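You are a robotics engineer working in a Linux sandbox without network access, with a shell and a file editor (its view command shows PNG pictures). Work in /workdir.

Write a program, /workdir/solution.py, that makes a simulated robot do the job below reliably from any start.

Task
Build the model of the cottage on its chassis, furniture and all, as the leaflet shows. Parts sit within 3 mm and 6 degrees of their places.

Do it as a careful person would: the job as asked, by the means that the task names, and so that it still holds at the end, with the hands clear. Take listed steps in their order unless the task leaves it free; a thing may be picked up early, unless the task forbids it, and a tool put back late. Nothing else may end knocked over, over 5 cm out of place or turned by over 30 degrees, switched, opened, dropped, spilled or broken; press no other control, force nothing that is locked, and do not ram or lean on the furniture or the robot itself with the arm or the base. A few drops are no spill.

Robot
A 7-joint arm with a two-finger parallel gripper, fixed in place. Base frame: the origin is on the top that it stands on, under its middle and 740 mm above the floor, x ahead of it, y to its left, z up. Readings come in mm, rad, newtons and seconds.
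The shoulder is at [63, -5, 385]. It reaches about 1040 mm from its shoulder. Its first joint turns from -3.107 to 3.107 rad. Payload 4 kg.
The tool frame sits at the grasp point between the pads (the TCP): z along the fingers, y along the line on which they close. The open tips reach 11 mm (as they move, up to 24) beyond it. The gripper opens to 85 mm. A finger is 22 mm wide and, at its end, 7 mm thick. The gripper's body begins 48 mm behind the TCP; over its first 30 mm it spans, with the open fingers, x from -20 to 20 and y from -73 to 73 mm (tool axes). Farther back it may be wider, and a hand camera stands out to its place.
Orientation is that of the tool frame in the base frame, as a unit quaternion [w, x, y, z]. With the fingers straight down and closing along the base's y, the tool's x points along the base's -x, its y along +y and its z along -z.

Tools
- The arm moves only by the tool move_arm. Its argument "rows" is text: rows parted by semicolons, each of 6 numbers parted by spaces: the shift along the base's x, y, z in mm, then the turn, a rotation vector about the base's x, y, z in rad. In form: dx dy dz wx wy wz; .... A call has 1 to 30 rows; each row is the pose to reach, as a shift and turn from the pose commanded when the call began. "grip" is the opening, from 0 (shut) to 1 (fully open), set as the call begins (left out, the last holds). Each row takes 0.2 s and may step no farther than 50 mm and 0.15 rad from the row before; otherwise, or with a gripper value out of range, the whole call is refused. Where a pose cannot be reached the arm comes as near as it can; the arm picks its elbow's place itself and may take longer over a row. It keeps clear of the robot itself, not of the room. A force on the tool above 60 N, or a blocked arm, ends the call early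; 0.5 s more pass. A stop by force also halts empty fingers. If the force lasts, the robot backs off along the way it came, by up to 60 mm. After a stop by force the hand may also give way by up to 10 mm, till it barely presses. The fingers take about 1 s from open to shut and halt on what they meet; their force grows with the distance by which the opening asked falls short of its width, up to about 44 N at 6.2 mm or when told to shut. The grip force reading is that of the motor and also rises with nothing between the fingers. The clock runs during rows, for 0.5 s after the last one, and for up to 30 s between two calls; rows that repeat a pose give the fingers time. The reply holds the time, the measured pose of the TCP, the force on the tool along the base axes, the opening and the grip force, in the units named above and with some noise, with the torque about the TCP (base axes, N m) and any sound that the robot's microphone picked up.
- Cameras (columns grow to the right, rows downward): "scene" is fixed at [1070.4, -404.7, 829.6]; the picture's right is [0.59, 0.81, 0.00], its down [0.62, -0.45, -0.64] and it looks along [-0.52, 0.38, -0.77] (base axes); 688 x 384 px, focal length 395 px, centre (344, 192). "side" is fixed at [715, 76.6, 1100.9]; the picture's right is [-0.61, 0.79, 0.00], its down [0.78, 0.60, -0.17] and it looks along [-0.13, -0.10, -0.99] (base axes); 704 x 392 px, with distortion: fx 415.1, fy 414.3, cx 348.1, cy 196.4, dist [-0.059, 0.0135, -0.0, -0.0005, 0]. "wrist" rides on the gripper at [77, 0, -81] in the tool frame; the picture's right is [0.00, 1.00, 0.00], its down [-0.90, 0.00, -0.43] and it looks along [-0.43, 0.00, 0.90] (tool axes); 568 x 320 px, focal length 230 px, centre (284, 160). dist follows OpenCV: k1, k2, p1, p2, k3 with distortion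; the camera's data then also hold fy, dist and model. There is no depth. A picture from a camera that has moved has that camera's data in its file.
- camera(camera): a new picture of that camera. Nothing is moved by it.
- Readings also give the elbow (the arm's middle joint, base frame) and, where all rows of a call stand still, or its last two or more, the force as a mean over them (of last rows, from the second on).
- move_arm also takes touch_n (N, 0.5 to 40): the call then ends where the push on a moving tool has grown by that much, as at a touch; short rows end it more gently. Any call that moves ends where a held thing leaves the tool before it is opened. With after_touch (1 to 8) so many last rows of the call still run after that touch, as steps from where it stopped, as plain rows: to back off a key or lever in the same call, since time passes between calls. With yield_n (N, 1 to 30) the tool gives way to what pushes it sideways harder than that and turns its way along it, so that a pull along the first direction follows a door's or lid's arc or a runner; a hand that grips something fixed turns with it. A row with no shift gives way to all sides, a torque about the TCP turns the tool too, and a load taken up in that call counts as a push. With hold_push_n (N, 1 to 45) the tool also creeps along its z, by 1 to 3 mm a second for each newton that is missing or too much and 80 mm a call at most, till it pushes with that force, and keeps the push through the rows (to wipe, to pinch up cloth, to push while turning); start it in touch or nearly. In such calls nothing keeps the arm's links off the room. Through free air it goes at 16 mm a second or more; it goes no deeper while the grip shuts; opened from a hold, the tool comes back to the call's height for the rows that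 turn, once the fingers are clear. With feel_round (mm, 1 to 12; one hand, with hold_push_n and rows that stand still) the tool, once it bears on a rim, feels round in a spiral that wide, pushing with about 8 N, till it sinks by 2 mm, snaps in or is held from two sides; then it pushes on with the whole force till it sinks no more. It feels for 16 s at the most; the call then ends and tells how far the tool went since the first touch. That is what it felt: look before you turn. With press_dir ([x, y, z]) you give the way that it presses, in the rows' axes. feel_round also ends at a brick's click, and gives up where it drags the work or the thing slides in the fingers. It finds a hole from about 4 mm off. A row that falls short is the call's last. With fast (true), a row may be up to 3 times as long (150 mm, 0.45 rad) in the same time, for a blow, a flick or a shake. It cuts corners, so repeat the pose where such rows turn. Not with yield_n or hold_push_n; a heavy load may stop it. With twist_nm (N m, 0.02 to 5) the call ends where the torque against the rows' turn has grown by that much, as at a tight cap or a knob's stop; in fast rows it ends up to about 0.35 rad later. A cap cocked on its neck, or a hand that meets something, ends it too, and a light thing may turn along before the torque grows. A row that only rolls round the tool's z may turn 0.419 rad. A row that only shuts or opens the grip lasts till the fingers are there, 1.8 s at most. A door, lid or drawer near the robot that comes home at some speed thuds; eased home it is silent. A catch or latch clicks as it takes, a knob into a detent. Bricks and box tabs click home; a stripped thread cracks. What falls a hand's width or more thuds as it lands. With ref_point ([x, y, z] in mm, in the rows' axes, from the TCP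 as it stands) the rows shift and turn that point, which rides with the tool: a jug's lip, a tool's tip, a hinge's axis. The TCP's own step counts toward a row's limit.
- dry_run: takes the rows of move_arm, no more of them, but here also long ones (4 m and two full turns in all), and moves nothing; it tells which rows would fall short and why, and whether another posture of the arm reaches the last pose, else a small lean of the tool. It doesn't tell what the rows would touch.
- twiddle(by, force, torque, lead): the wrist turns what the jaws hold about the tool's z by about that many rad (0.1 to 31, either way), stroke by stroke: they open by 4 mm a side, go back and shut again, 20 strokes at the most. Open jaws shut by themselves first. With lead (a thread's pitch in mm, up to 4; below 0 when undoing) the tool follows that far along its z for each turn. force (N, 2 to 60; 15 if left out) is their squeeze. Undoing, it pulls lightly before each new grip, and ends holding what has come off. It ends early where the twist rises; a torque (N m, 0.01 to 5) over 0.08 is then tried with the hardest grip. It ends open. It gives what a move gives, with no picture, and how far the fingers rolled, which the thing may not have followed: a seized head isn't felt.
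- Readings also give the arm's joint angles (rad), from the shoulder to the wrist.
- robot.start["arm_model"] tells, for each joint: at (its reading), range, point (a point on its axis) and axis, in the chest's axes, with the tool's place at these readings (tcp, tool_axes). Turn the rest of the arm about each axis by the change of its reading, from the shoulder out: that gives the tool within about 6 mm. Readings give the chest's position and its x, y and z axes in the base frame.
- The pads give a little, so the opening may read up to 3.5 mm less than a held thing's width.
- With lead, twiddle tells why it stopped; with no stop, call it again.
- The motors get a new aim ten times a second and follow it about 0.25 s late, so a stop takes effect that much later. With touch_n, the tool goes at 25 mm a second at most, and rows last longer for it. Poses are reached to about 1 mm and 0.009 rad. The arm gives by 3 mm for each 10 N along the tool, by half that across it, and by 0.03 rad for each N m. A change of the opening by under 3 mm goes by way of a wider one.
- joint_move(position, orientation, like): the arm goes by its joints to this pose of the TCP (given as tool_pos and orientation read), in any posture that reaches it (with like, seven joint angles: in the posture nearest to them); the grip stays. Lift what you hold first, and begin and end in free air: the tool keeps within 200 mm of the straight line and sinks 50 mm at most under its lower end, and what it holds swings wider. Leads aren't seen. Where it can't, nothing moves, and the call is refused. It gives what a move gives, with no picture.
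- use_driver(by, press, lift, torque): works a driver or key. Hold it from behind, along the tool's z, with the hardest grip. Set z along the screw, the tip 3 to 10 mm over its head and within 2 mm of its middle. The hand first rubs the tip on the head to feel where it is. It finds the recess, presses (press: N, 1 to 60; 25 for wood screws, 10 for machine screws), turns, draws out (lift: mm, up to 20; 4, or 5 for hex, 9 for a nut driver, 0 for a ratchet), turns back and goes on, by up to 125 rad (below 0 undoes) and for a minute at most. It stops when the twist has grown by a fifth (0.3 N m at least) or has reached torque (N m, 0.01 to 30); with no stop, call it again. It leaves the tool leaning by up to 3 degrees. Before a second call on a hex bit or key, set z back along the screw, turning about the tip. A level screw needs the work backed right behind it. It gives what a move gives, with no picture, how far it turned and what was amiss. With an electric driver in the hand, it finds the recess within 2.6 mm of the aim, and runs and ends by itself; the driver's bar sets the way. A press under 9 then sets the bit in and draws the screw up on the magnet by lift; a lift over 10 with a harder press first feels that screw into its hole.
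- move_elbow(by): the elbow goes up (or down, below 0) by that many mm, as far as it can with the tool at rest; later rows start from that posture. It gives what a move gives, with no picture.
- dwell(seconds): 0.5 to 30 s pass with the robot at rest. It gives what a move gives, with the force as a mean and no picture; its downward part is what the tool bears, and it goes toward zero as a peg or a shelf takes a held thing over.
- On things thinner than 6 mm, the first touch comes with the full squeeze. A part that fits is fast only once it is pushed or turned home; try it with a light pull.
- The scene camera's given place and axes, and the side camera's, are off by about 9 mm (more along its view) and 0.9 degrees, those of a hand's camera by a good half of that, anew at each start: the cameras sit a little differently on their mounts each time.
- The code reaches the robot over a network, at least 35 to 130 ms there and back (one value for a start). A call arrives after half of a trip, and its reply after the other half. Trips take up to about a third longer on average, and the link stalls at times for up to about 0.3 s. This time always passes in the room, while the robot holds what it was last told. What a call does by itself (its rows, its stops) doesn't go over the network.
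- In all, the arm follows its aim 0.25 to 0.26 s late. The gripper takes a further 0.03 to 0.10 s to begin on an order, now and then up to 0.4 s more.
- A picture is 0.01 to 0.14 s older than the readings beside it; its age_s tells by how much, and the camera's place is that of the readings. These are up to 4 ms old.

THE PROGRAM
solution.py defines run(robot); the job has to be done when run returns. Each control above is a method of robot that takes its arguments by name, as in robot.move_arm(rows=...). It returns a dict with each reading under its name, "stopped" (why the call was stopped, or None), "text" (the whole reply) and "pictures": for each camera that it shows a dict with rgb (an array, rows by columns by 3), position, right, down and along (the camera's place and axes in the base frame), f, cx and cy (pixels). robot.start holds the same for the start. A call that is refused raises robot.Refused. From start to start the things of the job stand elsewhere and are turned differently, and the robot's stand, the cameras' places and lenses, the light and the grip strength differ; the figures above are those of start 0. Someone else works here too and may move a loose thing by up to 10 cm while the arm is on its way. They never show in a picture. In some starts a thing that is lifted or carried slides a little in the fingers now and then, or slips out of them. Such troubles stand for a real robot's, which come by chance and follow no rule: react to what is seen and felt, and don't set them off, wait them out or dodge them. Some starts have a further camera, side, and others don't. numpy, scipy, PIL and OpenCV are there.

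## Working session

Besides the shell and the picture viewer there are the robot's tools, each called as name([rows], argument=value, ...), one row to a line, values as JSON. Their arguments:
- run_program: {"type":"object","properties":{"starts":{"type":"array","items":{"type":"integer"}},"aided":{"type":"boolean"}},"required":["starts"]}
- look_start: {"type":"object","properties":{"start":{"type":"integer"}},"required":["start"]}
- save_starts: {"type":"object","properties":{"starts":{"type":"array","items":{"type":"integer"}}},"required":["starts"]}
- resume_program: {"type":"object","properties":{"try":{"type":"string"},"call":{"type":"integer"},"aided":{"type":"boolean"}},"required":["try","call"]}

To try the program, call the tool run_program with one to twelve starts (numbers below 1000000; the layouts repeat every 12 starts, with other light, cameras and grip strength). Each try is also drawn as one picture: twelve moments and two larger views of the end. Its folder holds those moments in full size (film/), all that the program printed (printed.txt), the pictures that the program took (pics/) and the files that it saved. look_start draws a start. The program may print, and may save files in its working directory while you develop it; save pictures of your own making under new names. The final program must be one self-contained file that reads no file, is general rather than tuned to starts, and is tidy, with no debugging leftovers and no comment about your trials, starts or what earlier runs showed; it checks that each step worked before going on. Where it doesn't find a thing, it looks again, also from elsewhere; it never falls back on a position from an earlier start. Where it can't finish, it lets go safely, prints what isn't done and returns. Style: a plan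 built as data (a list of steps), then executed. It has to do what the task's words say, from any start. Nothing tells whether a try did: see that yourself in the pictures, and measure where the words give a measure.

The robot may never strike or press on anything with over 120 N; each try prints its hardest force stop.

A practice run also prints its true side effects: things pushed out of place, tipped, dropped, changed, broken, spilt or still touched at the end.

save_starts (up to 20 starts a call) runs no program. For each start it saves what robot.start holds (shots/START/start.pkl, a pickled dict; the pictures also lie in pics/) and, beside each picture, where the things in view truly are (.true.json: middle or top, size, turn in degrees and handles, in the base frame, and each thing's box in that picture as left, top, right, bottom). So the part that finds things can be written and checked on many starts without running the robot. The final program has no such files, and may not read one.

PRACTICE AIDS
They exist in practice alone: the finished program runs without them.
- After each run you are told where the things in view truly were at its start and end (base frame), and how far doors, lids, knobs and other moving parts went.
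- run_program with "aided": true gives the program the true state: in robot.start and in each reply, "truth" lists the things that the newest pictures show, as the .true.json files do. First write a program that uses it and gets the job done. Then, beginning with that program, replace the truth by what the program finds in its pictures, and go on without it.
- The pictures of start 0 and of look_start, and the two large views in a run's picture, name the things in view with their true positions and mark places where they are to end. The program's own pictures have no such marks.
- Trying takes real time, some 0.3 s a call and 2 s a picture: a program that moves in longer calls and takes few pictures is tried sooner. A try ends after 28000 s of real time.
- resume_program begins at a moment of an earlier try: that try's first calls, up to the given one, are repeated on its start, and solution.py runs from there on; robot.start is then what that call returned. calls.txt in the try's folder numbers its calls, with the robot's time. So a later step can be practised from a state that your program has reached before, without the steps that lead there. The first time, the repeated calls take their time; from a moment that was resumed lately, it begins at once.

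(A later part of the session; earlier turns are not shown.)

```bash
cd /workdir && cat src/s5b_fallen.py src/s6_arm.py
```

```text
# ---------------------------------------------------------------- finding a part that may lie any way up

LOOSE = (5, 5, 5, 8, 8, 8)
QUARTER_TURNS = Rotation.create_group("O").as_matrix()


def products(v, twice=1):
    """The six products of the components of vectors; with twice=2, as they count in a quadratic form."""
    return np.float32(np.concatenate([v * v, twice * v * np.roll(v, 1, -1)], -1))


class DeepCanvas(Canvas):
    """A view as evidence for a shape that may lie on the other bodies, or in front of them."""

    def __init__(self, view, shape, others):
        super().__init__(view, shape)
        rays, faces = view.all_rays(), np.zeros(self.free.shape, np.float32)
        self.depth = np.full(self.free.shape, 1e4, np.float32)
        for n, body in enumerate(others):
            mask = np.ones_like(self.free)
            view.blot(mask, body)
            at = np.nonzero(mask == 0)
            depth, face = body.shape.cast(body.local(view.eye), rays[at] @ body.pose[:3, :3])
            faces[at] = np.where(depth < self.depth[at], 1000 * n + face + 1, faces[at])
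            self.depth[at] = np.minimum(depth, self.depth[at])
        self.foreseen = cv2.morphologyEx(faces, cv2.MORPH_GRADIENT, np.ones((3, 3), np.uint8)) > 0

    def shows(self, points):
        ahead = np.linalg.norm(points - self.view.eye, axis=1) < lookup(self.depth, self.view.pixels(points)) + 3
        return super().shows(points) * ahead

    def new_edges(self, blur):
        """For each pixel a quadratic form of a direction, 1 along an edge and -1 across it, and a weight; edges count
        where no other body explains them, and most beside the shape's paints."""
        normals, strength = self.view.edge_planes()
        painted = cv2.dilate(cv2.blur(-self.layers[..., -1], (3, 3)), np.ones((7, 7), np.uint8))
        strength *= ~self.foreseen * np.interp(painted, (-0.9, 0), (0.3, 1))
        weight = np.float32(self.free * np.where(self.foreseen, 0.3, 1))[..., None]
        forms = (products(np.cross(self.view.all_rays(), normals)) - products(normals)) * np.float32(strength)[..., None]
        return cv2.GaussianBlur(np.dstack([forms * weight, weight]), (0, 0), blur)


class EdgeField:
    """A block of space in cells, each with how well the views agree on an edge through it, for any direction."""

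    def __init__(self, canvases, shape, others, spot, reach):
        self.shape, self.cell = shape, 1.5 + shape.radius / 45
        self.origin = np.r_[spot[:2] - reach, -2 * self.cell]
        count, levels = int(2 * reach / self.cell), int((180 + shape.radius / 4) / self.cell)
        self.places = np.float32(np.indices((levels, count, count))[::-1].transpose(1, 2, 3, 0) * self.cell + self.origin)
        total = np.zeros((levels, count, count, 7), np.float32)
        for canvas in canvases:
            view = canvas.view
            edges = canvas.new_edges(max(0.4 * self.cell * view.focal / np.linalg.norm(view.eye - spot * (1, 1, 0)), 0.6))
            for layer, places in zip(total[:int((view.eye[2] - 60) / self.cell)], self.places):
                found, depth = [view.warp(image, pose(places[0, 0]), self.cell, (count, count)) for image in (edges, canvas.depth)]
                layer += found * (np.linalg.norm(places - np.float32(view.eye), axis=-1) < depth + 3)[..., None]
        self.forms = total[..., :6] / (total[..., 6:] + 0.8) * (total[..., 6:] / 2 - 0.4).clip(0, 1)
        self.room = np.min([self.places[..., 2], *[body.distance(self.places.reshape(-1, 3)).reshape(total.shape[:3])
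                                                   for body in others]], axis=0)
        self.forms[self.room < -self.cell] = (-0.5, -0.5, -0.5, 0, 0, 0)
        outer = np.flatnonzero(shape.distance(shape.points) > -0.1)
        picks = outer[np.linspace(0, len(outer) - 1, 70).astype(int)]
        self.points, self.tangents = np.float32(shape.points[picks] - shape.middle), np.float32(shape.tangents[picks])

    def along(self, points, tangents):
        """The mean evidence for sets of points with edges through them in these directions."""
        cells = ((points - np.float32(self.origin)) / self.cell + 0.5).astype(np.intp)
        index = np.ravel_multi_index(np.moveaxis(cells, -1, 0)[::-1], self.room.shape, mode="clip")
        return np.einsum("...k,...k", self.forms.reshape(-1, 6)[index], products(tangents, 2)).mean(-1)

    def rate(self, middles, turns):
        turns = np.float32(turns).swapaxes(-1, -2)
        return self.along(np.float32(middles)[..., None, :] + self.points @ turns, self.tangents @ turns)

    def lines(self, count):
        """Points and directions of the clearest edges that run through free space."""
        strength = np.linalg.norm(self.forms, axis=-1) * (self.room > 2) * (self.room < min(2 * self.shape.radius, 85))
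        peaks = np.r_[0, np.flatnonzero(strength >= ndimage.maximum_filter(strength, 5).clip(1e-6))]
        points = self.places.reshape(-1, 3)[peaks[np.argsort(-strength.ravel()[peaks])[:25 * count]]]
        k = np.arange(900) + 0.5
        ways = np.c_[np.sqrt(1 - (k / 900) ** 2)[:, None] * np.c_[np.cos(2.4 * k), np.sin(2.4 * k)], k / 900]
        steps = np.float32(np.linspace(-1, 1, 11)[:, None] * (3 + self.shape.radius / 3) * ways[:, None])
        scores = np.array([self.along(point + steps, ways[:, None]) for point in points])
        best, found = scores.max(1), []
        for _ in range(min(count, len(points))):
            point, way = points[best.argmax()], ways[scores[best.argmax()].argmax()]
            found.append((point, way))
            best[np.linalg.norm(np.cross(points - point, way), axis=1) < 1.5 * self.cell] -= 0.08
            best[np.linalg.norm(points - point, axis=1) < self.shape.radius] -= 0.02
            best[(points == point).all(1)] = -np.inf
        return found

    def guesses(self):
        """Middles and turns that lay one of the shape's edges on one of the clearest lines, the best for each line."""
        def onto(way):
            return Rotation.align_vectors([way], [(0, 0, 1)])[0].as_matrix()
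        rolls = np.array([about("z", roll) @ about("x", over) for roll in range(0, 360, 10) for over in (0, 180)])
        rolled = np.array([rolls @ onto(tangent).T for tangent in self.tangents]).reshape(-1, 3, 3)
        anchors = np.einsum("nij,nj->ni", rolled, self.points.repeat(len(rolls), 0))
        for point, way in self.lines(80):
            middles, turns = point - anchors @ onto(way).T, onto(way) @ rolled
            best = np.argsort(-self.rate(middles, turns))[:4]
            yield from zip(middles[best], turns[best])

    def climb(self, guesses):
        """Improve the guesses by small trial steps; gives scores with poses, the best first, without doubles."""
        middles, turns = map(np.array, zip(*guesses))
        each, chance = np.arange(len(middles)), np.random.default_rng(0)
        for size in np.geomspace(2, 0.3, 14) * self.cell:
            steps = chance.normal(size=(30, 6)) * size * (np.arange(30) > 0)[:, None] * (chance.random((30, 6)) < 0.4)
            middles = middles[:, None] + steps[:, :3] @ turns.swapaxes(1, 2)
            turns = turns[:, None] @ Rotation.from_rotvec(1.5 * steps[:, 3:] / self.shape.radius).as_matrix()
            scores = self.rate(middles, turns)
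            best = scores.argmax(1)
            middles, turns = middles[each, best], turns[each, best]
        found = []
        for k in np.argsort(-scores.max(1)):
            T = pose(middles[k], turns[k]) @ pose(-self.shape.middle)
            if not any(np.abs(T - other)[:3].dot((35, 35, 35, 1)).max() < 5 for _, other in found):
                found.append((scores[k].max(), T))
        return found


def vacant(body, others, slack):
    """Whether a body would neither cut into anything there nor take up the space of another."""
    inner = apply(body.pose, body.shape.inner)
    return room([body], others) > -slack and all((other.distance(inner) < -1).mean() < slack / 25 for other in others)


def borne(body, others, slack):
    """Whether what a body touches lies all round its middle."""
    contacts = [body.cloud[body.cloud[:, 2] < slack]]
    for other in others:
        if body.clearance(other) < slack:
            contacts += [body.cloud[other.distance(body.cloud) < slack], other.cloud[body.distance(other.cloud) < slack]]
    levers = (np.vstack(contacts) - body.middle) @ np.array([about("z", yaw)[0] for yaw in range(0, 360, 30)]).T
    return levers.max(0, initial=-np.inf).min() > -2 * slack


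def search_fallen(views, shape, spot, reach, others, hints=()):
    """The best matches for a shape within reach of a spot or at the hinted poses; if nothing bears it, that is doubted."""
    if len(views) < 2:
        return []
    canvases = [DeepCanvas(view, shape, others) for view in views]
    space = EdgeField(canvases, shape, others, spot, reach + shape.radius)

    def settled(guesses, count):
        rough, finds = [], []
        for score, T in space.climb(guesses):
            body = Body(shape, T)
            if vacant(body, others, 7):
                near = best_views(canvases, body, 4, 5)
                paints, shown = agreement(near, body)
                rough.append((3 * score + paints + min(shown, 2) + 0.4 * borne(body, others, 7), near, body))
        for _, near, body in sorted(rough, key=lambda item: -item[0])[:count]:
            find = settle(near, body, others, LOOSE, 1.8)
            if vacant(Body(shape, find.pose), others, 3.5):
                finds.append(replace(find, doubt=0 if borne(Body(shape, find.pose), others, 3.5) else 0.15))
        return sorted(finds, key=lambda find: -find.score)

    finds = settled(space.guesses(), 12)
    for body in [Body(shape, T) for T in hints]:
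        find = settle(best_views(canvases, body, 4, 5), body, others, (1, 1, 2, 2, 2, 2), 1.8)
        finds += [find] * bool(vacant(Body(shape, find.pose), others, 3.5))
    finds.sort(key=lambda find: -find.score)
    for find in finds[:1]:
        shifts = np.vstack([np.zeros(3), 8 * np.eye(3), -8 * np.eye(3)])
        finds += settled([(middle, find.pose[:3, :3] @ turn) for turn in QUARTER_TURNS
                          for middle in apply(find.pose, shape.middle + shifts)], 16)
    for find in sorted(finds, key=lambda find: -find.score)[:1]:
        near = best_views(canvases, Body(shape, find.pose), 4, 5)
        for axis, centre in itertools.product("xyz", (pose(shape.middle), pose(shape.middle + (0, 0, TAB / 2)))):
            twin = settle(near, Body(shape, find.pose @ centre @ pose(rot=about(axis, 180)) @ inverse(centre)), others, LOOSE, 1.8)
            finds += [replace(twin, doubt=find.doubt)] * bool(vacant(Body(shape, twin.pose), others, 3.5))
    return sorted(finds, key=lambda find: -find.score)


def laid_flat(views, body, others):
    """A fitted pose set right on the table or another level surface, if the body all but lies there with a whole face."""
    normals = ConvexHull(body.cloud).equations[:, :3]
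    down = normals[normals[:, 2].argmin()]
    T = pose(body.middle, Rotation.align_vectors([(0, 0, -1)], [down])[0].as_matrix()) @ shifted(body.pose, -body.middle)
    level = ground(body.middle + lattice(4, 8), others).max()
    laid = Body(body.shape, raised(T, level - Body(body.shape, T).bounds[0][2]))
    if down[2] > -0.99 or abs(laid.middle[2] - body.middle[2]) > 2.5 or room([laid], others) < -1.5:
        return body.pose
    return fit(views, laid, others, frame=pose(laid.middle), radii=(2.5, 1.5)).pose

# ---------------------------------------------------------------- the arm

FULL_OPENING = 85.0
STRETCH = (256.0, 724.0)


def line(A, B, step=40.0, turning=7.5):
    """Poses along the straight way from A to B, without A."""
    mm, degrees = gap(A, B)
    count = int(np.ceil(max(mm / step, degrees / turning, 1)))
    turn = rotvec(B[:3, :3] @ A[:3, :3].T)
    return [pose(A[:3, 3] + (B[:3, 3] - A[:3, 3]) * t, rotation(turn * t) @ A[:3, :3])
            for t in np.arange(1, count + 1) / count]


def through(*poses, step=40.0):
    return [T for A, B in zip(poses, poses[1:]) if max(gap(A, B)) > 1e-3 for T in line(A, B, step)]


class Arm:
    """The arm with its hand and camera; aim is the pose last commanded, held a body in the tool frame, and lost the
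    pose at which a part last left the fingers."""

    def __init__(self, robot):
        self.robot, self.reply = robot, robot.start
        self.aim, self.exact = self.now, False
        self.held, self.held_width, self.lost = None, 0.0, None
        self.lens, self.out_of_bounds = Lens(MOUNT), []
        model = robot.start["arm_model"]
        joints = np.array(model["point"]) + robot.start["chest position"]
        self.shoulder = np.r_[joints[0, :2], joints[1, 2]]
        self.hand = np.linalg.norm(np.subtract(model["tcp"], model["point"][5]))
        self.upper, self.fore = [np.linalg.norm(joints[i + 2] - joints[i]) for i in (1, 3)]

    @property
    def now(self):
        w, x, y, z = self.reply["orientation"]
        return pose(self.reply["tool_pos"], Rotation.from_quat([x, y, z, w]).as_matrix())

    @property
    def opening(self):
        return float(self.reply["grip_width"])

    @property
    def angles(self):
        return np.array(self.reply["joint angles"], float)

    def polar(self, T):
        """A tool pose as the wrist's bearing and radius, the TCP's height, the lean (two angles) and the roll."""
        wrist = T[:3, 3] - self.hand * T[:3, 2] - self.shoulder
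        bearing = np.degrees(np.arctan2(wrist[1], wrist[0]))
        R = about("z", -bearing) @ T[:3, :3]
        lean = unit(np.cross([0, 0, -1], R[:, 2])) * np.arccos(np.clip(-R[2, 2], -1, 1))
        roll = wrap(180 + yaw_of(rotation(-lean) @ R @ DOWN))
        return np.array([bearing, np.hypot(*wrist[:2]), T[2, 3], lean[0], lean[1], roll])

    def unpolar(self, values):
        """The tool pose for such values, drawn in or pushed out to where the wrist can be."""
        bearing, radius, height, lean_x, lean_y, roll = values
        R = about("z", bearing) @ rotation([lean_x, lean_y, 0]) @ about("z", roll - 180) @ DOWN
        level = height - self.hand * R[2, 2] - self.shoulder[2]
        radius = np.clip(radius, *np.sqrt(np.maximum(np.square(STRETCH) - level ** 2, 150 ** 2)))
        return at_height(pose(self.shoulder + about("z", bearing)[:, 0] * radius + self.hand * R[:, 2], R), height)

    def reaches(self, T):
        """Whether the stretch of the arm and the place and bend of the wrist stay inside their bounds."""
        wrist = T[:3, 3] - self.hand * T[:3, 2] - self.shoulder
        stretch, radius = np.linalg.norm(wrist), np.hypot(*wrist[:2])
        if not STRETCH[0] < stretch < STRETCH[1] or any(
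                zone.distance(np.array([wrist + self.shoulder]))[0] < 0 for zone in self.out_of_bounds):
            return False
        rise = np.arctan2(wrist[2], radius) - np.arccos((self.fore ** 2 + stretch ** 2 - self.upper ** 2)
                                                        / (2 * self.fore * stretch))
        forearm = np.r_[np.cos(rise) * wrist[:2] / radius, np.sin(rise)]
        bend = np.degrees(np.arccos(np.clip(forearm @ T[:3, 2], -1, 1)))
        return bend < 110

    def swing(self, A, B, step=40.0):
        """Poses on the way from A to B that goes round the shoulder and keeps the last joint in range."""
        a, b = self.polar(A), self.polar(B)
        fine = [self.unpolar(a + (b - a) * t) for t in np.linspace(0, 1, 11)]
        mm, degrees = np.max([gap(P, Q) for P, Q in zip(fine, fine[1:])], axis=0) * 10
        count = int(np.ceil(max(mm / step, degrees / 7.5, 1)))
        return [self.unpolar(a + (b - a) * t) for t in np.arange(1, count) / count] + [B]

    def lifted(self, T, height):
        return T if T[2, 3] >= height else self.unpolar(self.polar(at_height(T, height)))

    def rows(self, poses):
        steps = [np.r_[T[:3, 3] - self.aim[:3, 3], rotvec(T[:3, :3] @ self.aim[:3, :3].T)] for T in poses]
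        return ";".join(" ".join(f"{value:.5f}" for value in step) for step in steps)

    def note(self, reply):
        self.reply = reply
        if self.held and (abs(self.opening - self.held_width) > 3 or "left the tool" in (reply["stopped"] or "")):
            self.held, self.lost, self.aim, self.exact = None, self.now @ self.held.pose, self.now, False
            raise Trouble("it slipped from the fingers")

    def follow(self, poses, opening=None, **options):
        """Move through the poses; False if the arm stopped early or fell short."""
        if opening is not None:
            options["grip"] = float(np.clip(opening / FULL_OPENING, 0, 1))
        poses = [T for A, B in zip([self.aim, *poses], poses) for T in line(A, B, 48, 8.4)]
        for first in range(0, len(poses), 28):
            batch = poses[first:first + 28]
            self.note(self.robot.move_arm(rows=self.rows(batch), **options))
            short = self.reply["stopped"] or "out of reach" in self.reply["text"]
            if short and not {"touch_n", "feel_round"} & set(options): trace("SHORT", self.reply["stopped"] or [l for l in self.reply["text"].split("\n") if "out of reach" in l])  # dev
            if short or "hold_push_n" in options:
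                self.aim, self.exact = self.now, False
                return not short
            self.aim = batch[-1]
        return True

    def go(self, *poses, step=40.0, **options):
        """Move along straight lines and come to rest."""
        return self.follow(through(self.aim, *poses, step=step) + [poses[-1]] * 2, **options)

    def set_fingers(self, opening):
        self.follow([self.aim], opening=opening)

    def take_posture(self, angles):
        """Go onto the aim by the joints, in the posture nearest to these angles."""
        x, y, z, w = Rotation.from_matrix(self.aim[:3, :3]).as_quat().tolist()
        with contextlib.suppress(self.robot.Refused):
            self.note(self.robot.joint_move(position=self.aim[:3, 3].tolist(), orientation=[w, x, y, z], like=angles.tolist()))
            self.exact = True

    def settle(self, within=0.8):
        """In free air, a move by the joints ends closer than rows do, also after a move by feel."""
        if not self.exact or gap(self.now, self.aim)[0] > within:
            self.take_posture(self.angles)

    def raise_elbow(self):
        """Bring the elbow back up where a leaning tool has swung it aside."""
        if abs((self.reply["elbow"] - self.shoulder) @ about("z", self.polar(self.now)[0])[:, 1]) > 130:
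            trace("elbow", (self.reply["elbow"] - self.shoulder) @ about("z", self.polar(self.now)[0])[:, 1])  # dev
            self.note(self.robot.move_elbow(by=300))
            self.aim, self.exact = self.now, False

    def look(self):
        picture = self.robot.camera(camera="wrist")["pictures"]["wrist"]
        carrier = pose(self.reply["tool_pos"], camera_pose(picture)[:3, :3] @ MOUNT[:3, :3].T)
        return View(picture, self.lens, carrier, Body(fingers(round(self.opening)), carrier))

    def look_from_outside(self):
        picture = self.robot.camera(camera="scene")["pictures"]["scene"]
        return View(picture, Lens(camera_pose(picture)), np.eye(4), Body(hand(round(self.opening)), self.now))
```

```bash
cd /workdir && cat src/s7_plans.py
```

```text
# ---------------------------------------------------------------- what stands on the table, and ways to take it

HOVER = 70.0
RISES = (15, 25, 35, 45, 60, 80, 105)
WIDEST = 79.0
MOST_LEAN = 70.0
DRAG, FINGER_FRICTION = 0.47, 0.58


@dataclass(eq=False)
class Thing:
    """Something on the table, with the parts that stand in it (by name, as bodies in its frame)."""
    shape: Shape
    pose: np.ndarray
    symmetry: int = 1
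    riders: dict = field(default_factory=dict)

    def rider(self, name):
        return Body(self.riders[name].shape, self.pose @ self.riders[name].pose)

    def pieces(self, *without):
        return [Body(self.shape, self.pose)] + [self.rider(name) for name in self.riders if name not in without]

    def whole(self):
        return Body(joined(self.shape, *self.riders.values()), self.pose)


class Table:
    """Where in an area the table is known to be: between the kit's bodies, and where the views show it bare."""
    CELL = 5.0

    def __init__(self, area, views, kit, others):
        self.frame = area.frame @ pose((area.xs[0], area.ys[0], 0))
        size = tuple(int((high - low) / self.CELL) for low, high in (area.xs, area.ys))
        bare = shown = np.zeros(size[::-1], np.float32)
        for view in views:
            free = np.float32(Canvas(view, CHASSIS, kit + others).free * (view.all_rays()[..., 2] < -0.4))
            bare = bare + view.warp(free * (likeness(view, ["table"])[0] > 0.02), self.frame, self.CELL, size)
            shown = shown + view.warp(free, self.frame, self.CELL, size)
        known = np.uint8(cv2.blur(bare - 0.6 * shown, (3, 3)) > 0.1)
        cv2.fillConvexPoly(known, cv2.convexHull(np.int32(self.cells(np.vstack([body.cloud for body in kit])))), 2)
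        hidden = ndimage.binary_closing(known, iterations=5) & (shown < 0.7)
        patches = ndimage.label(ndimage.binary_opening(known | hidden, iterations=3))[0]
        known = np.pad(patches == patches[known == 2].max(), 1)
        self.depth = (ndimage.distance_transform_edt(known) - ndimage.distance_transform_edt(~known)) * self.CELL

    def cells(self, points):
        return apply(inverse(self.frame), points)[..., :2] / self.CELL + 0.5

    def within(self, points):
        """How far points lie inside the known table (below 0: outside)."""
        return lookup(self.depth, self.cells(points) + 1) - self.CELL / 2


def backed(T, by):
    return shifted(T, -by * T[:3, 2])


def turned(T, degrees, centre):
    """The pose turned round the upright through a point."""
    return flat(*centre[:2], 0, degrees) @ pose((-centre[0], -centre[1], 0)) @ T


def twins(T, symmetry):
    """The poses in which a part looks as it does in this one."""
    return [T @ flat(0, 0, 0, yaw) for yaw in range(0, 360, 360 // symmetry)]


def nearest_twin(T, symmetry, to):
    return min(twins(T, symmetry), key=lambda twin: gap(twin, to)[1])


def lean_of(tool):
    return np.degrees(np.arccos(np.clip(-tool[2, 2], -1, 1)))


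@dataclass(eq=False)
class Hold:
    """A way to hold a part: the tool's pose in the part's frame, the width between the pads, how much wider they
    open for it, and the angle by which the closing fingers turn the part where it stands."""
    tool: np.ndarray
    width: float
    cost: float
    spare: float = 16.0
    skew: float = 0.0

    @property
    def wide(self):
        return int(min(self.width + self.spare + abs(self.skew), FULL_OPENING))

    @property
    def loose(self):
        return int(min(self.width + 6, FULL_OPENING))

    def aligned(self, part):
        return turned(part.pose, self.skew, part.middle) if self.skew else part.pose

    def grasp(self, part):
        return self.aligned(part) @ self.tool

    def centred(self, seen):
        """A part's pose in the tool frame, with only those departures from this hold that the pads allow."""
        off = seen @ self.tool
        return nudge(np.r_[off[:3, 3] * (1, 0, 1), rotvec(off) * (0, 1, 0)]) @ inverse(self.tool)


def tool_axes(axis, flip, lean):
    """The tool's axes in a part's frame, with the pads closing along one of the part's axes."""
    closing = {"x": about("z", 90), "y": np.eye(3), "z": about("x", 90)}[axis]
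    return closing @ about("z", flip) @ about("y", lean) @ DOWN


@functools.lru_cache(maxsize=None)
def holds(kind):
    """The holds with which a part can be set into its place."""
    found = []
    for grip, flip, lean in itertools.product(kind.grips, (0, 180), range(-60, 61, 5)):
        R = tool_axes(grip.axis, flip, lean)
        tips = np.array([grip.x, grip.y, grip.tips + 11 * abs(np.sin(np.radians(lean)))]) + 8 * R[:, 2] * (1, 1, 0)
        found += [Hold(twin @ pose(tips - R[:, 2] * tip_reach(grip.width), R), grip.width, grip.cost)
                  for twin in twins(np.eye(4), 4)[:1 + (kind.symmetry == 4)]]
    return found


def pinches(kind):
    """Points round which the pads may meet opposite faces of a part, each with the axis and the width."""
    yield from ((np.array([grip.x, grip.y, grip.tips + 8]), grip.axis, grip.width) for grip in kind.grips)
    thin = np.ptp(kind.shape.corners[:, 1]) < 7
    for corners in [kind.shape.corners] + [solid.corners for solid in kind.shape.solids] * bool(thin):
        size, middle = np.ptp(corners, axis=0), (corners.min(0) + corners.max(0)) / 2
        ticks = [np.linspace(10 - span / 2, span / 2 - 10, 3 + 2 * (span > 100)) if span > 22 else [0] for span in size]
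        for k in np.flatnonzero((size <= WIDEST) & (size > (0 if corners is kind.shape.corners else 25))):
            for shift in itertools.product(*[[0] if i == k else along for i, along in enumerate(ticks)]):
                yield middle + shift, "xyz"[k], size[k]


@functools.lru_cache(maxsize=None)
def odd_holds(kind):
    """Holds from all round, for a part that has fallen over."""
    pad = np.array([(x, 0, z) for x in np.arange(-10, 11, 2.0) for z in np.arange(-23, 0, 2.0)])
    part, found = Body(kind.shape, np.eye(4)), []
    for (point, axis, width), lean, bite in itertools.product(pinches(kind), range(0, 360, 15), (8, 2, -1, -4, -8)):
        R = tool_axes(axis, 0, lean)
        for aside in (0, 7, -7) if axis == "x" and width > 25 else (0,):
            tips = pose(point + R[:, 2] * bite + R[:, 0] * aside, R)
            tool = backed(tips, tip_reach(width))
            touch = np.all([kind.shape.distance(apply(tips, pad + (0, side * (width / 2 - 2.1), 0))) < 0
                            for side in (1, -1)], axis=0)
            if touch.sum() >= 5 and part.clearance(Body(fingers(int(width) + 5), tool)) > 0.5:
                lever = np.linalg.norm(np.cross(apply(tips, pad[touch].mean(0)) - kind.shape.middle, R[:, 1]))
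                cost = 10 + lever / 4 + 150 / touch.sum() + max(width - 72, 0)
                found += [Hold(tool @ flat(0, 0, 0, flip), width, cost, spare=11) for flip in (0, 180)]
    return found


def rests(shape):
    """The poses in which a part can be stood on the table, each with the quarter turns it takes to right it."""
    size = shape.high - shape.low
    for k, degrees in ((0, 0), (0, 90), (0, -90), (1, 90), (1, -90)):
        R = about("xy"[k], degrees)
        corners = (shape.corners - shape.middle) @ R.T
        feet = corners[corners[:, 2] < corners[:, 2].min() + 0.5, :2]
        if not degrees or min(*feet.max(0), *-feet.min(0)) > 2:
            yield bool(degrees) + bool(degrees and size[k] > WIDEST), pose((0, 0, -corners[:, 2].min()) - R @ shape.middle, R)


@dataclass(eq=False)
class Carry:
    """How a part gets from where it lies to a goal: the hold, the shifts that lift it free, its end pose."""
    hold: Hold
    lift: list
    goal: np.ndarray
    relay: bool = False


@dataclass(eq=False)
class Shove:
    """How the shut fingers slide a part: from where, by what shift, and whether they bear on its top to do so."""
    start: np.ndarray
    shift: np.ndarray
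    bearing: bool


class Planner:
    """Finds carries for a part among the other bodies: to one of its goal poses, or first to a stop on the table.
    It keeps away from the misses, tool poses in which the fingers have failed to get hold."""

    def __init__(self, arm, kind, part, goals, bodies, table, misses=()):
        self.arm, self.kind, self.part, self.goals, self.bodies, self.misses = arm, kind, part, goals, bodies, misses
        self.table = table
        self.rests = list(rests(kind.shape))
        for name in ("room_to_take", "room_to_leave", "way_out", "stops", "leads_on"):
            setattr(self, name, functools.lru_cache(maxsize=None)(getattr(self, name)))

    def plan(self):
        return self.direct(self.part, 32) or self.relay() or self.direct(self.part, np.inf)

    def room_to_take(self, part, hold):
        """The hand's clearance on its way to a hold; 0 where it has too little, or does not reach."""
        grasp, least = hold.grasp(part), np.inf
        missed = any(max(gap(nearest_twin(grasp, 2, miss), miss)) < 12 for miss in self.misses)
        if missed or not (self.arm.reaches(grasp) and self.arm.reaches(backed(grasp, HOVER))):
            return 0
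        for by, bodies in ((0, []), (0, [part]), (0, self.bodies), (25, [part, *self.bodies]), (HOVER, self.bodies)):
            least = min(least, room([Body(hand(hold.wide), backed(grasp, by))], bodies))
            if least < 1.8:
                return 0
        return least * (room([Body(hand(int(hold.width)), grasp)], self.bodies) > 0.5)

    def room_to_leave(self, end, hold):
        """The hand's clearance where it lets go of a part and backs off; 0 where it has too little."""
        release, least = end.pose @ hold.tool, np.inf
        if not all(map(self.arm.reaches, (release, raised(release, 45), raised(release, 90), backed(release, HOVER)))):
            return 0
        for T in (release, raised(release, 30), backed(release, 30), backed(release, HOVER)):
            least = min(least, room([Body(hand(hold.loose), T)], self.bodies))
            if least < 1.5:
                return 0
        return least

    def way_out(self, part, hold):
        """The shifts that lead the held part up from among its neighbours, stepping aside where need be, or None."""
        needs = [min(3, part.clearance(body) - 1) for body in self.bodies]
        queue, seen = [(0, [(0, 0, 0)])], set()
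        while queue and len(seen) < 150:
            effort, way = heapq.heappop(queue)
            x, y, level = way[-1]
            if way[-1] in seen:
                continue
            seen.add(way[-1])
            moved = Body(part.shape, shifted(hold.aligned(part), (x, y, RISES[level])))
            tool = moved.pose @ hold.tool
            if ((level > 4 or self.arm.reaches(tool)) and room([Body(hand(int(hold.width)), tool)], self.bodies) > 2
                    and all(moved.clearance(body) > (3 if x or y else need) for body, need in zip(self.bodies, needs))):
                if level == len(RISES) - 1:
                    last = next(k for k, place in enumerate(way) if place[:2] == (x, y))
                    return [np.array([x, y, RISES[level]]) for x, y, level in way[:last + 1]]
                heapq.heappush(queue, (effort - 1, way + [(x, y, level + 1)]))
                for dx, dy in ((15, 0), (-15, 0), (0, 15), (0, -15)) if level <= 4 else ():
                    heapq.heappush(queue, (effort + 1, way + [(x + dx, y + dy, level)]))
        return None

    def strain(self, part, hold, end):
        """What a carry costs for its tight places and for the turning of the wrist; inf where it is not open."""
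        least = self.room_to_leave(end, hold)
        least = least and min(least, self.room_to_take(part, hold))
        if not least or self.way_out(part, hold) is None:
            return np.inf
        rolls = np.array([self.arm.polar(T)[5] for T in (self.arm.aim, hold.grasp(part), end.pose @ hold.tool)])
        return (3 * max(6 - least, 0) + 0.2 * np.linalg.norm(self.way_out(part, hold)[-1][:2])
                + 0.004 * np.abs(np.diff(rolls)).sum() + 0.3 * (np.abs(rolls[1:]) - 160).clip(0).sum())

    def offers(self, part, some_holds, ends):
        """Pairs of a hold and an end pose (given with a cost of its own), in order of cost and lean."""
        found = []
        for hold in some_holds:
            first = lean_of(hold.grasp(part))
            for cost, T in ends if first <= MOST_LEAN else ():
                if (last := lean_of(T @ hold.tool)) <= MOST_LEAN:
                    found.append((cost + hold.cost + 0.2 * (first + last), hold, T))
        return sorted(found, key=lambda offer: offer[0])

    def direct(self, part, limit):
        """The cheapest carry straight to a goal, or None if there is none under the limit."""
        best = None
        for price, hold, _ in self.offers(part, holds(self.kind), [(0, self.goals[0].pose)]):
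            for goal in self.goals:
                if price < limit and (cost := price + self.strain(part, hold, goal)) < limit:
                    limit, best = cost, Carry(hold, self.way_out(part, hold), goal.pose)
        return best

    def stops(self, index):
        """The part in one of its rests, on the roomiest spots of the table, turned all ways."""
        shape, spots = self.kind.shape, self.arm.shoulder * (1, 1, 0) + lattice(725, 25)
        inside = self.table.within(spots)
        free = np.min([body.distance(spots + (0, 0, z)) for body in self.bodies for z in (8, 80)], axis=0)
        merit = (np.minimum(free, 80) + np.minimum(inside, 30) - 0.05 * np.linalg.norm(spots - self.part.middle, axis=1)
                 - 0.1 * np.abs(np.linalg.norm((spots - self.arm.shoulder)[:, :2], axis=1) - 520))
        merit[(inside < 5) | (free < 15)] = -np.inf
        found = []
        for _ in range(8):
            spot = spots[merit.argmax()]
            merit[np.linalg.norm(spots - spot, axis=1) < 55] = -np.inf
            for yaw in range(0, 360, 30):
                stop = Body(shape, flat(*spot[:2], 0, yaw_of(self.goals[0].pose) + yaw) @ self.rests[index][1])
                if self.table.within(stop.cloud).min() > -15 and all(stop.clearance(body) > 12 for body in self.bodies):
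                    found.append(stop)
        return found

    def turnings(self, part, below):
        """The holds that can be had on a part, each with a rest under some rank in which it can set the part down."""
        options = [*holds(self.kind), *(odd_holds(self.kind) if part.pose[2, 2] < 0.99 else ())]
        if part.pose[2, 2] > 0.99 and part.bounds[0][2] < 2:
            options += [replace(hold, skew=skew, cost=hold.cost + 0.6 * abs(skew))
                        for hold in options for skew in (12, -12, 24, -24)]
        ends = [(60 * rank, rest) for rank, rest in self.rests if rank < below]
        for _, hold, rest in self.offers(part, options, ends):
            if room([Body(hand(hold.loose), rest @ hold.tool)], []) > 1.5 and self.room_to_take(part, hold):
                yield hold, next(index for index, (_, T) in enumerate(self.rests) if T is rest)

    def leads_on(self, stop, rank):
        """Whether the part can be brought on from a stop: to a goal, or to a more upright rest."""
        return bool(next(self.turnings(stop, rank), None) if rank else self.direct(stop, 32))

    def relay(self):
        """A carry to the most upright stop on the table that leads on, or None."""
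        part, tries = self.part, collections.Counter()
        for hold, index in self.turnings(part, 1 if part.pose[2, 2] > 0.99 else 3):
            tries[index] += 1
            stops = [(self.strain(part, hold, stop), stop) for stop in self.stops(index)] if tries[index] <= 8 else []
            for cost, stop in sorted(stops, key=lambda item: item[0])[:12]:
                if cost < np.inf and self.leads_on(stop, self.rests[index][0]):
                    return Carry(hold, self.way_out(part, hold), stop.pose, relay=True)
        return None

    def stop_for(self, hold):
        """A pose on the table for the part that is in the hand, as upright as may be and best one that leads on, or None."""
        stops = [(rank, len(self.arm.swing(self.arm.aim, stop.pose @ hold.tool)), stop)
                 for index, (rank, rest) in enumerate(self.rests) if lean_of(rest @ hold.tool) <= MOST_LEAN + 5
                 for stop in self.stops(index) if self.room_to_leave(stop, hold)]
        stops.sort(key=lambda item: item[:2])
        return next(itertools.chain((stop.pose for rank, _, stop in stops[:24] if self.leads_on(stop, rank)),
                                    (stop.pose for _, _, stop in stops)), None)

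    def openness(self, part):
        """How free the space would be round and over a part, from 0 to 2, if it came to lie on what is under its middle."""
        level = ground(part.middle + lattice(12, 24), self.bodies).min()
        patch = part.cloud[::4] * (1, 1, 0) + (0, 0, level)
        return sum(np.min([body.distance(patch + (0, 0, rise)) for body in self.bodies], axis=0).clip(0, rise).mean() / rise
                   for rise in (20, 55))

    def slides(self, way):
        """The shifts by which the part can slide along a way, if need be uphill, each with the openness there."""
        part, rise, found = self.part, 2.0, []
        needs = [min(2, part.clearance(body) - 1) for body in self.bodies]
        least = [min(self.table.within(part.middle), 25), min(self.table.within(part.cloud).min(), 0) - 20]
        for far in range(5, 201, 5):
            moved = (Body(part.shape, shifted(part.pose, far * way + (0, 0, rise + more))) for more in (0, 1.5, 3))
            moved = next((it for it in moved if all(it.clearance(body) > need for body, need in zip(self.bodies, needs))), None)
            if not moved or self.table.within(moved.middle) < least[0] - 6 or self.table.within(moved.cloud).min() < least[1]:
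                break
            rise = moved.middle[2] - part.middle[2]
            if far % 20 == 0:
                found.append((self.openness(moved) - far / 1000, far * way + (0, 0, rise - 2)))
        return sorted(found, key=lambda slide: -slide[0])

    def sweeps(self, start, shift, least):
        """Whether the shut fingers reach a pose, and have room to come down there and go on by a shift."""
        way = [backed(start, HOVER), backed(start, 25), start, *line(start, shifted(start, shift), 15)]
        return (all(self.arm.reaches(T) and abs(self.arm.polar(T)[5]) < 165 for T in (way[0], way[2], way[-1]))
                and all(room([Body(hand(0), T)], self.bodies) > least for T in way[::-1]))

    def draw_for(self, shift):
        """A shove in which the shut fingers bear on the part and draw it along, where they would not slip, or None."""
        part, eye = self.part, self.part.middle + (0, 0, 2000)
        rays = unit(part.middle + lattice(part.shape.radius, part.shape.radius / 12) - eye)
        depth, face = part.shape.cast(part.local(eye), rays @ part.pose[:3, :3])
        normals = part.shape.normals.reshape(-1, 3)[face] @ part.pose[:3, :3].T
        firm = (face >= 0) & (normals @ unit((0, 0, 1) - DRAG * unit(shift * (1, 1, 0))) > np.cos(np.arctan(FINGER_FRICTION)))
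        tops = eye + rays[firm] * depth[firm, None]
        tops = tops[np.argsort(np.linalg.norm((tops - part.middle - 5 * unit(shift))[:, :2], axis=1))]
        tops = tops[np.geomspace(1, len(tops), 6).astype(int) - 1] if len(tops) > 20 else []
        yaws = yaw_of(self.goals[0].pose) + np.arange(0, 360, 30)
        for top, lean, yaw in itertools.product(tops, (0, 12, 25), yaws):
            R = about("z", yaw) @ about("y", lean) @ DOWN
            press = pose(top, R) @ pose((10 * np.sign(R[2, 0].round(2)), 0, -tip_reach(0)))
            if self.sweeps(press, shift, 3):
                return Shove(press, shift, True)
        return None

    def push_for(self, shift):
        """A shove in which the shut fingers come down behind the part and push it along, or None."""
        part, way = self.part, unit(shift * (1, 1, 0))
        behind = np.arange(part.shape.radius + 20, 0, -1.5)
        for height, lean, yaw in itertools.product(np.arange(part.bounds[0][2] + 2.5, part.bounds[1][2] - 2, 3), (0, 15), (0, 90, 180, 270)):
            R = about("z", np.degrees(np.arctan2(way[1], way[0])) + yaw) @ about("y", lean) @ DOWN
            tips = pose(np.r_[part.middle[:2], height + 11 * abs(R[2, 0])], R) @ pose((0, 0, -tip_reach(0)))
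            gaps = np.array([part.clearance(Body(fingers(0), shifted(tips, -by * way))) for by in behind])
            if gaps.min() < -2.4:
                start = shifted(tips, -behind[max(np.argmax(gaps < 3.5) - 1, 0)] * way)
                if self.sweeps(start, shift * (1, 1, 0) + 4 * way, 1.6):
                    return Shove(start, shift * (1, 1, 0) + 4 * way, False)
        return None

    def shove(self):
        """A shove that brings the part into the open, if it can be to where it offers a hold; None if there is none."""
        headings = [flat(*self.part.middle[:2], 0, yaw_of(self.goals[0].pose) + yaw) for yaw in range(0, 360, 8)]
        ways = [T[:3, 0] for T in headings if all(max(gap(T, miss)) > 20 for miss in self.misses)]
        slides = sorted([slide for way in ways for slide in self.slides(way)[:3]], key=lambda slide: -slide[0])
        second_best = None
        for _, shift in slides[:40]:
            offers_hold = next(self.turnings(Body(self.part.shape, shifted(self.part.pose, shift)), 3), None)
            if (offers_hold or not second_best) and (shove := self.draw_for(shift) or self.push_for(shift)):
                if offers_hold:
                    return shove
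                second_best = shove
        return second_best
```

```bash
cd /workdir && cat src/s8_site.py
```

```text
# ---------------------------------------------------------------- getting about and keeping track

FAIR, SURE = 0.5, 0.8
SAFE_HEIGHT = 320.0
LOAD_HEIGHT = 44.0
UNCALIBRATED = (15, 15, 8, 1, 1, 3)


def vantage(target, yaw, tilt, distance):
    """The tool pose from which the hand's camera looks at a point."""
    R = about("z", yaw) @ about("y", -tilt) @ DOWN
    return pose(target - R @ MOUNT[:3, 2] * distance - R @ MOUNT[:3, 3], R)


def eye_of(T):
    return (T @ MOUNT)[:3, 3]


def in_sight(T, points):
    """Which points the hand's camera shows well from a tool pose, past the fingers."""
    q = apply(inverse(T @ MOUNT), points)
    across, down = np.abs(q[:, 0]) / q[:, 2].clip(1), q[:, 1] / q[:, 2].clip(1)
    return (across < 1.12) & (np.abs(down) < 0.58) & ((down < 0.1) | (across < 0.2)) & (np.linalg.norm(q, axis=1) < 460)


def glimpse_chassis(view, area):
    """The best fit of the chassis in one view of a camera that is not yet calibrated."""
    hints = outlines([Canvas(view, CHASSIS)], CHASSIS, np.eye(4), area, 1, 3)
    fits = [fit([view], Body(CHASSIS, T), slack=UNCALIBRATED, radii=(8, 5, 3, 2)) for _, T in hints]
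    return max(fits, key=lambda found: found.share)


class Site:
    """The things on the table as last seen, and the arm that moves among them, no lower than least_height."""

    def __init__(self, robot):
        self.arm = Arm(robot)
        self.things = {"robot": Thing(ROBOT_STAND, np.eye(4))}
        self.least_height = SAFE_HEIGHT - 40
        self.table = None
        self.hold = None

    @property
    def house(self):
        return self.things["chassis"]

    @property
    def bench(self):
        return Area(self.house.pose, (-600, 640), (-340, 220))

    def bodies(self, *without):
        return [body for name, thing in self.things.items() if name not in without for body in thing.pieces(*without)]

    def load(self, T):
        return Body(self.arm.held.shape, T @ self.arm.held.pose)

    def movers(self, T):
        return [Body(hand(round(self.arm.opening)), T)] + ([self.load(T)] if self.arm.held else [])

    def fly(self, T):
        """Go to a tool pose over what stands on the table; a load goes slowly, and no higher than it must."""
        arm, bodies = self.arm, self.bodies()
        least, step = (LOAD_HEIGHT, 20) if arm.held else (self.least_height, 40)
        way = [arm.aim, *arm.swing(arm.aim, T, step)]
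        if arm.held:
            way[1:-1] = [at_height(P, min(arm.aim[2, 3], T[2, 3])) for P in way[1:-1]]

        def clear_height(P):
            P = arm.lifted(P, P[2, 3] + least - room(self.movers(P), []))
            while P[2, 3] < 440 and room(self.movers(P), bodies) < 20:
                P = arm.lifted(P, P[2, 3] + 10)
            return P[2, 3]
        needs, index = np.array([clear_height(P) for P in way]), np.arange(len(way))
        heights = (needs - step * (np.abs(index - index[:, None]) - 1).clip(0)).max(1)
        way = [arm.lifted(P, height) for P, height in zip(way, heights)]
        arrived = arm.follow(through(arm.aim, way[0], step=step) + way[1:] + through(way[-1], T, step=step) + [T] * 2)
        return arrived or not arm.reply["stopped"] and max(gap(arm.now, T)) < 8

    def right_wrist(self):
        """Turn back a wrist that has come out of a lean upside down; high up and nearly straight, that takes little room."""
        arm = self.arm
        trace("wrist", arm.angles)  # dev
        x, y, _ = self.house.pose[:3, 3] - arm.shoulder
        self.fly(arm.unpolar([np.degrees(np.arctan2(y, x)), 350, 420, 0, -0.65, np.copysign(90, -arm.angles[6])]))
        angles = arm.angles
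        angles[4:] = angles[4] - np.copysign(np.pi, angles[4]), -angles[5], angles[6] - np.copysign(np.pi, angles[6])
        arm.take_posture(angles)
        trace("wrist", arm.angles)  # dev

    def travel(self, T):
        """Go to a tool pose with the arm in a good posture."""
        arm = self.arm
        arm.raise_elbow()
        if abs(arm.angles[4]) > 1.8 and arm.angles[5] < -0.2 and "chassis" in self.things:
            self.right_wrist()
        if not self.fly(T):
            raise Trouble("the arm was held up on its way")
        arm.settle(8)

    def look(self):
        """A view from the hand; a held part that has slid between the pads is followed in it."""
        view = self.arm.look()
        if "leaflet" in self.things:
            view.cover(self.things["leaflet"].whole())
        if self.arm.held:
            part, tool = self.load(view.carrier), view.carrier
            kept = fit([view], part, slack=(0.3, 0.5, 0.3, 0.3, 0.3, 0.3), frame=tool, radii=(2, 1.5))
            slid = fit([view], part, slack=(3, 0.5, 5, 0.3, 5, 0.3), frame=tool, radii=(12, 6, 3, 1.5))
            trace("hold", kept.share, slid.share, slid.count, six(inverse(tool) @ slid.pose @ inverse(self.arm.held.pose), np.eye(4)), "true", truth_off(part, tool))  # dev
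            if slid.share > kept.share + 0.25:
                self.arm.held = Body(part.shape, self.hold.centred(inverse(tool) @ slid.pose))
            view.cover(self.load(tool))
        return view

    def look_at(self, target, distance, yaws=range(0, 360, 30), tilt=0):
        """A list with one view of a point, from the handiest of these headings; empty if none is open."""
        arm, bodies = self.arm, self.bodies()
        spots = [(vantage(target, yaw, other, distance), abs(other - tilt)) for other in (0, 20, -20, 35) for yaw in yaws]
        spots = [(len(arm.swing(arm.aim, T)) + 2 * off, T) for T, off in spots
                 if arm.reaches(T) and abs(arm.polar(T)[5]) < 165]
        screens = [body for body in bodies if body.distance(target[None])[0] > 1]
        for _, T in sorted(spots, key=lambda spot: spot[0]):
            if room(self.movers(T), bodies) > 25 and not any(body.hides(eye_of(T), target[None])[0] for body in screens):
                self.travel(T)
                return [self.look()]
        return []

    def look_round(self, spot, distance, count):
        """Views from several sides of what lies at a spot, on top of whatever is known to stand there."""
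        column = spot * (1, 1, 0) + np.array([(x, y, z) for x, y, _ in lattice(10, 10) for z in range(15, 170, 5)])
        taken = np.any([body.distance(column) < 0 for body in self.bodies("robot", "leaflet")], axis=0)
        target = np.r_[spot[:2], column[taken, 2].max(initial=15) + 10]
        first = yaw_of(self.arm.aim[:3, :3] @ DOWN)
        return [view for yaw in np.linspace(first, first + 360, count, endpoint=False)
                for view in self.look_at(target, distance, yaw + np.array([0, 20, -20, 40, -40]), 10)]

    def survey(self, area, height=230):
        """Views that together show an area twice over, as far as it can be seen."""
        arm, bodies, points = self.arm, self.bodies(), area.points(40, 15)
        points = points[np.linalg.norm(points - arm.shoulder * (1, 1, 0), axis=1) < 920]
        spots = [self.house.pose @ pose((x, y, height), about("z", yaw) @ about("y", -tilt) @ DOWN) for x, y, yaw, tilt
                 in itertools.product(range(-500, 601, 100), range(-300, 61, 90), range(0, 360, 45), (0, 15))]
        spots = [T for T in spots if arm.reaches(T) and abs(arm.polar(T)[5]) < 165]
        eyes, shown = np.array([eye_of(T) for T in spots]), np.array([in_sight(T, points) for T in spots])
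        need, chosen, views = np.full(len(points), 2), [], []
        while len(chosen) < 10 and (gains := shown @ (need * (need + 1) / 2)).max() >= 8:
            best = gains.argmax()
            if room(self.movers(spots[best]), bodies) > 25:
                chosen.append(spots[best])
                hidden = np.any([body.hides(eyes[best], points) for body in bodies], axis=0)
                need = np.maximum(need - (shown[best] & ~hidden), 0)
                shown[np.linalg.norm(eyes - eyes[best], axis=1) < 100] = False
            shown[best] = False
        while chosen:
            self.travel(chosen.pop(int(np.argmin([len(arm.swing(arm.aim, T)) for T in chosen]))))
            views.append(self.look())
        return views

    def locate(self, name, thing, area, views):
        """Find a thing in an area, with closer looks at the best matches while there is doubt; False if not there."""
        shape, others = thing.whole().shape, self.bodies(name)
        finds = search(views, shape, area, others, thing.symmetry)
        for turn in (0, 180, 90, None) if finds else ():
            best = max(finds, key=lambda find: find.score)
            rival = max((find.score for find in finds
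                         if max(gap(nearest_twin(find.pose, thing.symmetry, best.pose), best.pose)) > 12), default=0)
            trace("locate", name, best.paints, best.edges, rival, best.pose[:3, 3], yaw_of(best.pose), len(views))  # dev
            if best.edges > FAIR and best.score > (rival + 0.05 if turn is None else max(rival + 0.2, SURE)):
                thing.pose = nearest_twin(best.pose, thing.symmetry, thing.pose)
                self.things[name] = thing
                return True
            if turn is not None:
                middle = apply(best.pose, shape.middle)
                views += self.look_at(middle, 200 + shape.radius, yaw_of(views[-1].carrier) + turn + np.arange(-60, 61, 30))
                finds = [find for find in finds if np.linalg.norm(apply(find.pose, shape.middle) - middle) > 30]
                finds += search(views, shape, around(middle, 30), others, thing.symmetry) or [Find(best.pose, 0, 0)]
        return False

    def relocate(self, name):
        """Find a thing that a view did not show where it was: by a better look, close by, then all over the bench."""
        thing = self.things[name]
        body = thing.whole()
        if any(self.sight(name, view, 0.55, 0) for view in self.look_at(body.middle, 200 + body.shape.radius)):
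            return
        near = around(body.middle, 150)
        if thing.pose[2, 2] > 0.999 and thing.pose[2, 3] < 1 and self.locate(name, thing, near, self.survey(near, 250)):
            return
        if name in HOLDERS or name == "chassis":
            if not self.locate(name, thing, self.bench, self.survey(self.bench, 290)):
                raise Trouble(f"the {name} is nowhere to be seen")
        else:
            self.find_fallen(name, thing)

    def find_fallen(self, name, thing):
        """Find a part that may lie any way up, from its last known pose outward."""
        self.things.pop(name, None)
        shape, last, others = thing.shape, thing.whole().middle, self.bodies()
        farther = [(last + by, 140) for by in lattice(240, 240) if by.any() and self.table.within(last + by) > -90]
        step = next(step for step in PLAN if step.name == name)
        hints = [self.house.pose @ flat(*step.place)]
        hints += [self.things[step.holder].pose @ flat(*step.slot)] if step.holder else []
        views, finds = [], []
        for spot, reach in [(last, 40), (last, 140), *sorted(farther, key=lambda tile: -self.table.within(tile[0]))]:
            if reach == 40 or spot is not last:
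                views = self.look_round(spot, 290, 6)
            for find in search_fallen(views, shape, spot, reach, others, hints)[:1]:
                middle = apply(find.pose, shape.middle)
                trace("fallen", reach, find.paints, find.edges, middle, len(views))  # dev
                if find.edges > 0.3 and all(np.linalg.norm(apply(other.pose, shape.middle) - middle) > 5 for other in finds):
                    views += self.look_round(middle, 170 + shape.radius, 3)
                    finds += search_fallen(views, shape, middle, 15, others, hints)
            best = max(finds, key=lambda find: find.score, default=Find(thing.pose, 0, 0))
            trace("best", best.paints, best.edges, apply(best.pose, shape.middle), len(views))  # dev
            if best.score - best.paints / 2 > (0.7 if reach == 40 else FAIR):
                likely = [find.pose for find in finds if find.score > best.score - 0.06]
                T = min(likely, key=lambda T: sum(gap(nearest_twin(T, thing.symmetry, thing.pose), at_height(thing.pose, T[2, 3]))))
                self.things[name] = Thing(shape, laid_flat(views, Body(shape, T), others), thing.symmetry)
                trace("FOUND", apply(T, shape.middle), lean_of(T @ pose(rot=DOWN)), six(self.things[name].pose, T), "true", truth_off(Body(shape, T), np.eye(4)))  # dev
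                keep_state(self, name, last)  # dev
                return
        raise Trouble(f"the {name} is nowhere to be seen")

    def sight(self, name, view, least=0.4, too_few=30):
        """Bring a thing's pose up to date with a view; False if enough of it should show, but too little does."""
        thing = self.things[name]
        body = thing.whole()
        found = fit([view], body, self.bodies(name), frame=pose(body.middle), radii=(6, 3, 1.5))
        trace("sight", name, found.share, found.count, 0.0, six(found.pose, thing.pose))  # dev
        if found.share > max(least, 0.4):
            thing.pose = found.pose
        return found.share > least or found.count < too_few

    def find_chassis(self):
        """Find the chassis and calibrate the hand's camera on it."""
        arm = self.arm
        home = arm.lifted(arm.aim, SAFE_HEIGHT)
        arm.go(home)
        view = arm.look_from_outside()
        for turn in range(0, 420, 60):
            score, hint = outlines([Canvas(view, CHASSIS)], CHASSIS, np.eye(4), around(arm.shoulder, 850), 1, 1)[0]
            trace("hint", score, hint[:3, 3], yaw_of(hint))  # dev
            if score > 0.3 and self.calibrate_at(hint[:3, 3]):
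                return
            self.travel(turned(raised(home, 60), turn, home[:3, 3]))
            view = arm.look()
        raise Trouble("the chassis is nowhere to be seen")

    def calibrate_at(self, spot):
        views = self.look_at(spot + (0, 0, DECK), 400)
        fits = [glimpse_chassis(view, around(spot, 160)) for view in views]
        trace("confirm", np.array([found.share for found in fits]))  # dev
        if not fits or fits[0].share < 0.5:
            return False
        rough, self.least_height = flat(*fits[0].pose[:2, 3], 0, yaw_of(fits[0].pose)), 150
        self.arm.out_of_bounds = [Body(BEHIND_BENCH, rough)]
        for x, yaw, distance in ((-40, 0, 270), (90, 90, 230), (100, 180, 270), (-30, 270, 290)):
            views += self.look_at(apply(rough, (x, 0, DECK)), distance, yaw_of(rough) + yaw + np.array([0, 25, -25]))
        fits += [glimpse_chassis(view, around(apply(rough, CHASSIS.middle), 50)) for view in views[1:]]
        good = [(view, found.pose) for view, found in zip(views, fits) if found.share > 0.65]
        trace("cal", np.array([found.share for found in fits]))  # dev
        self.least_height = SAFE_HEIGHT - 40
        if len(good) >= 4:
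            views, guesses = zip(*good)
            found = calibrate(views, CHASSIS, guesses)
            trace("calibrated", found.share, found.pose[:3, 3], yaw_of(found.pose), six(self.arm.lens.mount, MOUNT))  # dev
            if found.share > 0.75:
                self.things["chassis"] = Thing(CHASSIS, found.pose)
                balance(views, found.pose)
                return True
        self.arm.lens.mount, self.arm.out_of_bounds = MOUNT, []
        return False

    def find_leaflet(self):
        """Find the leaflet behind the chassis; until then the arm travels high enough to pass over it."""
        house = self.house.pose
        for x in (40, -120, 200):
            for view in self.look_at(apply(house, (x, 150, 0)), 480, yaw_of(house) + np.array([90, 60, 120])):
                score, T = match_print(view, [house @ flat(0, 250, 0, yaw) for yaw in range(-30, 31, 6)], lattice(300, 15))
                score, T = match_print(view, [T @ flat(0, 0, 0, yaw) for yaw in range(-6, 7, 2)], lattice(30, 5))
                trace("leaflet", score, (inverse(house) @ T)[:3, 3], yaw_of(inverse(house) @ T))  # dev
                if score > 0.62:
                    self.things["leaflet"], self.least_height = Thing(LEAFLET, T), 105
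                    return

    def find_parts(self):
        """Find the loose parts and the holders, the plainest first; those not found are sought again from other heights."""
        waiting = {step.name: Thing(step.kind.shape, np.eye(4), step.kind.symmetry) for step in PLAN}
        for name, (shape, symmetry) in HOLDERS.items():
            riders = {step.name: Body(step.kind.shape, flat(*step.slot)) for step in PLAN if step.holder == name}
            waiting[name] = Thing(shape, np.eye(4), symmetry, riders)
        missing = SEARCH_ORDER
        for height in (230, 290, 200):
            views = self.survey(self.bench, height)
            missing = [name for name in missing if not self.locate(name, waiting[name], self.bench, views)]
            if not missing:
                break
        else:
            raise Trouble("not found: " + ", ".join(missing))
        kit = self.bodies("robot", "leaflet")
        self.table = Table(Area(self.house.pose, (-650, 700), (-450, 220)), views, kit, self.bodies(*SEARCH_ORDER, "chassis"))
```

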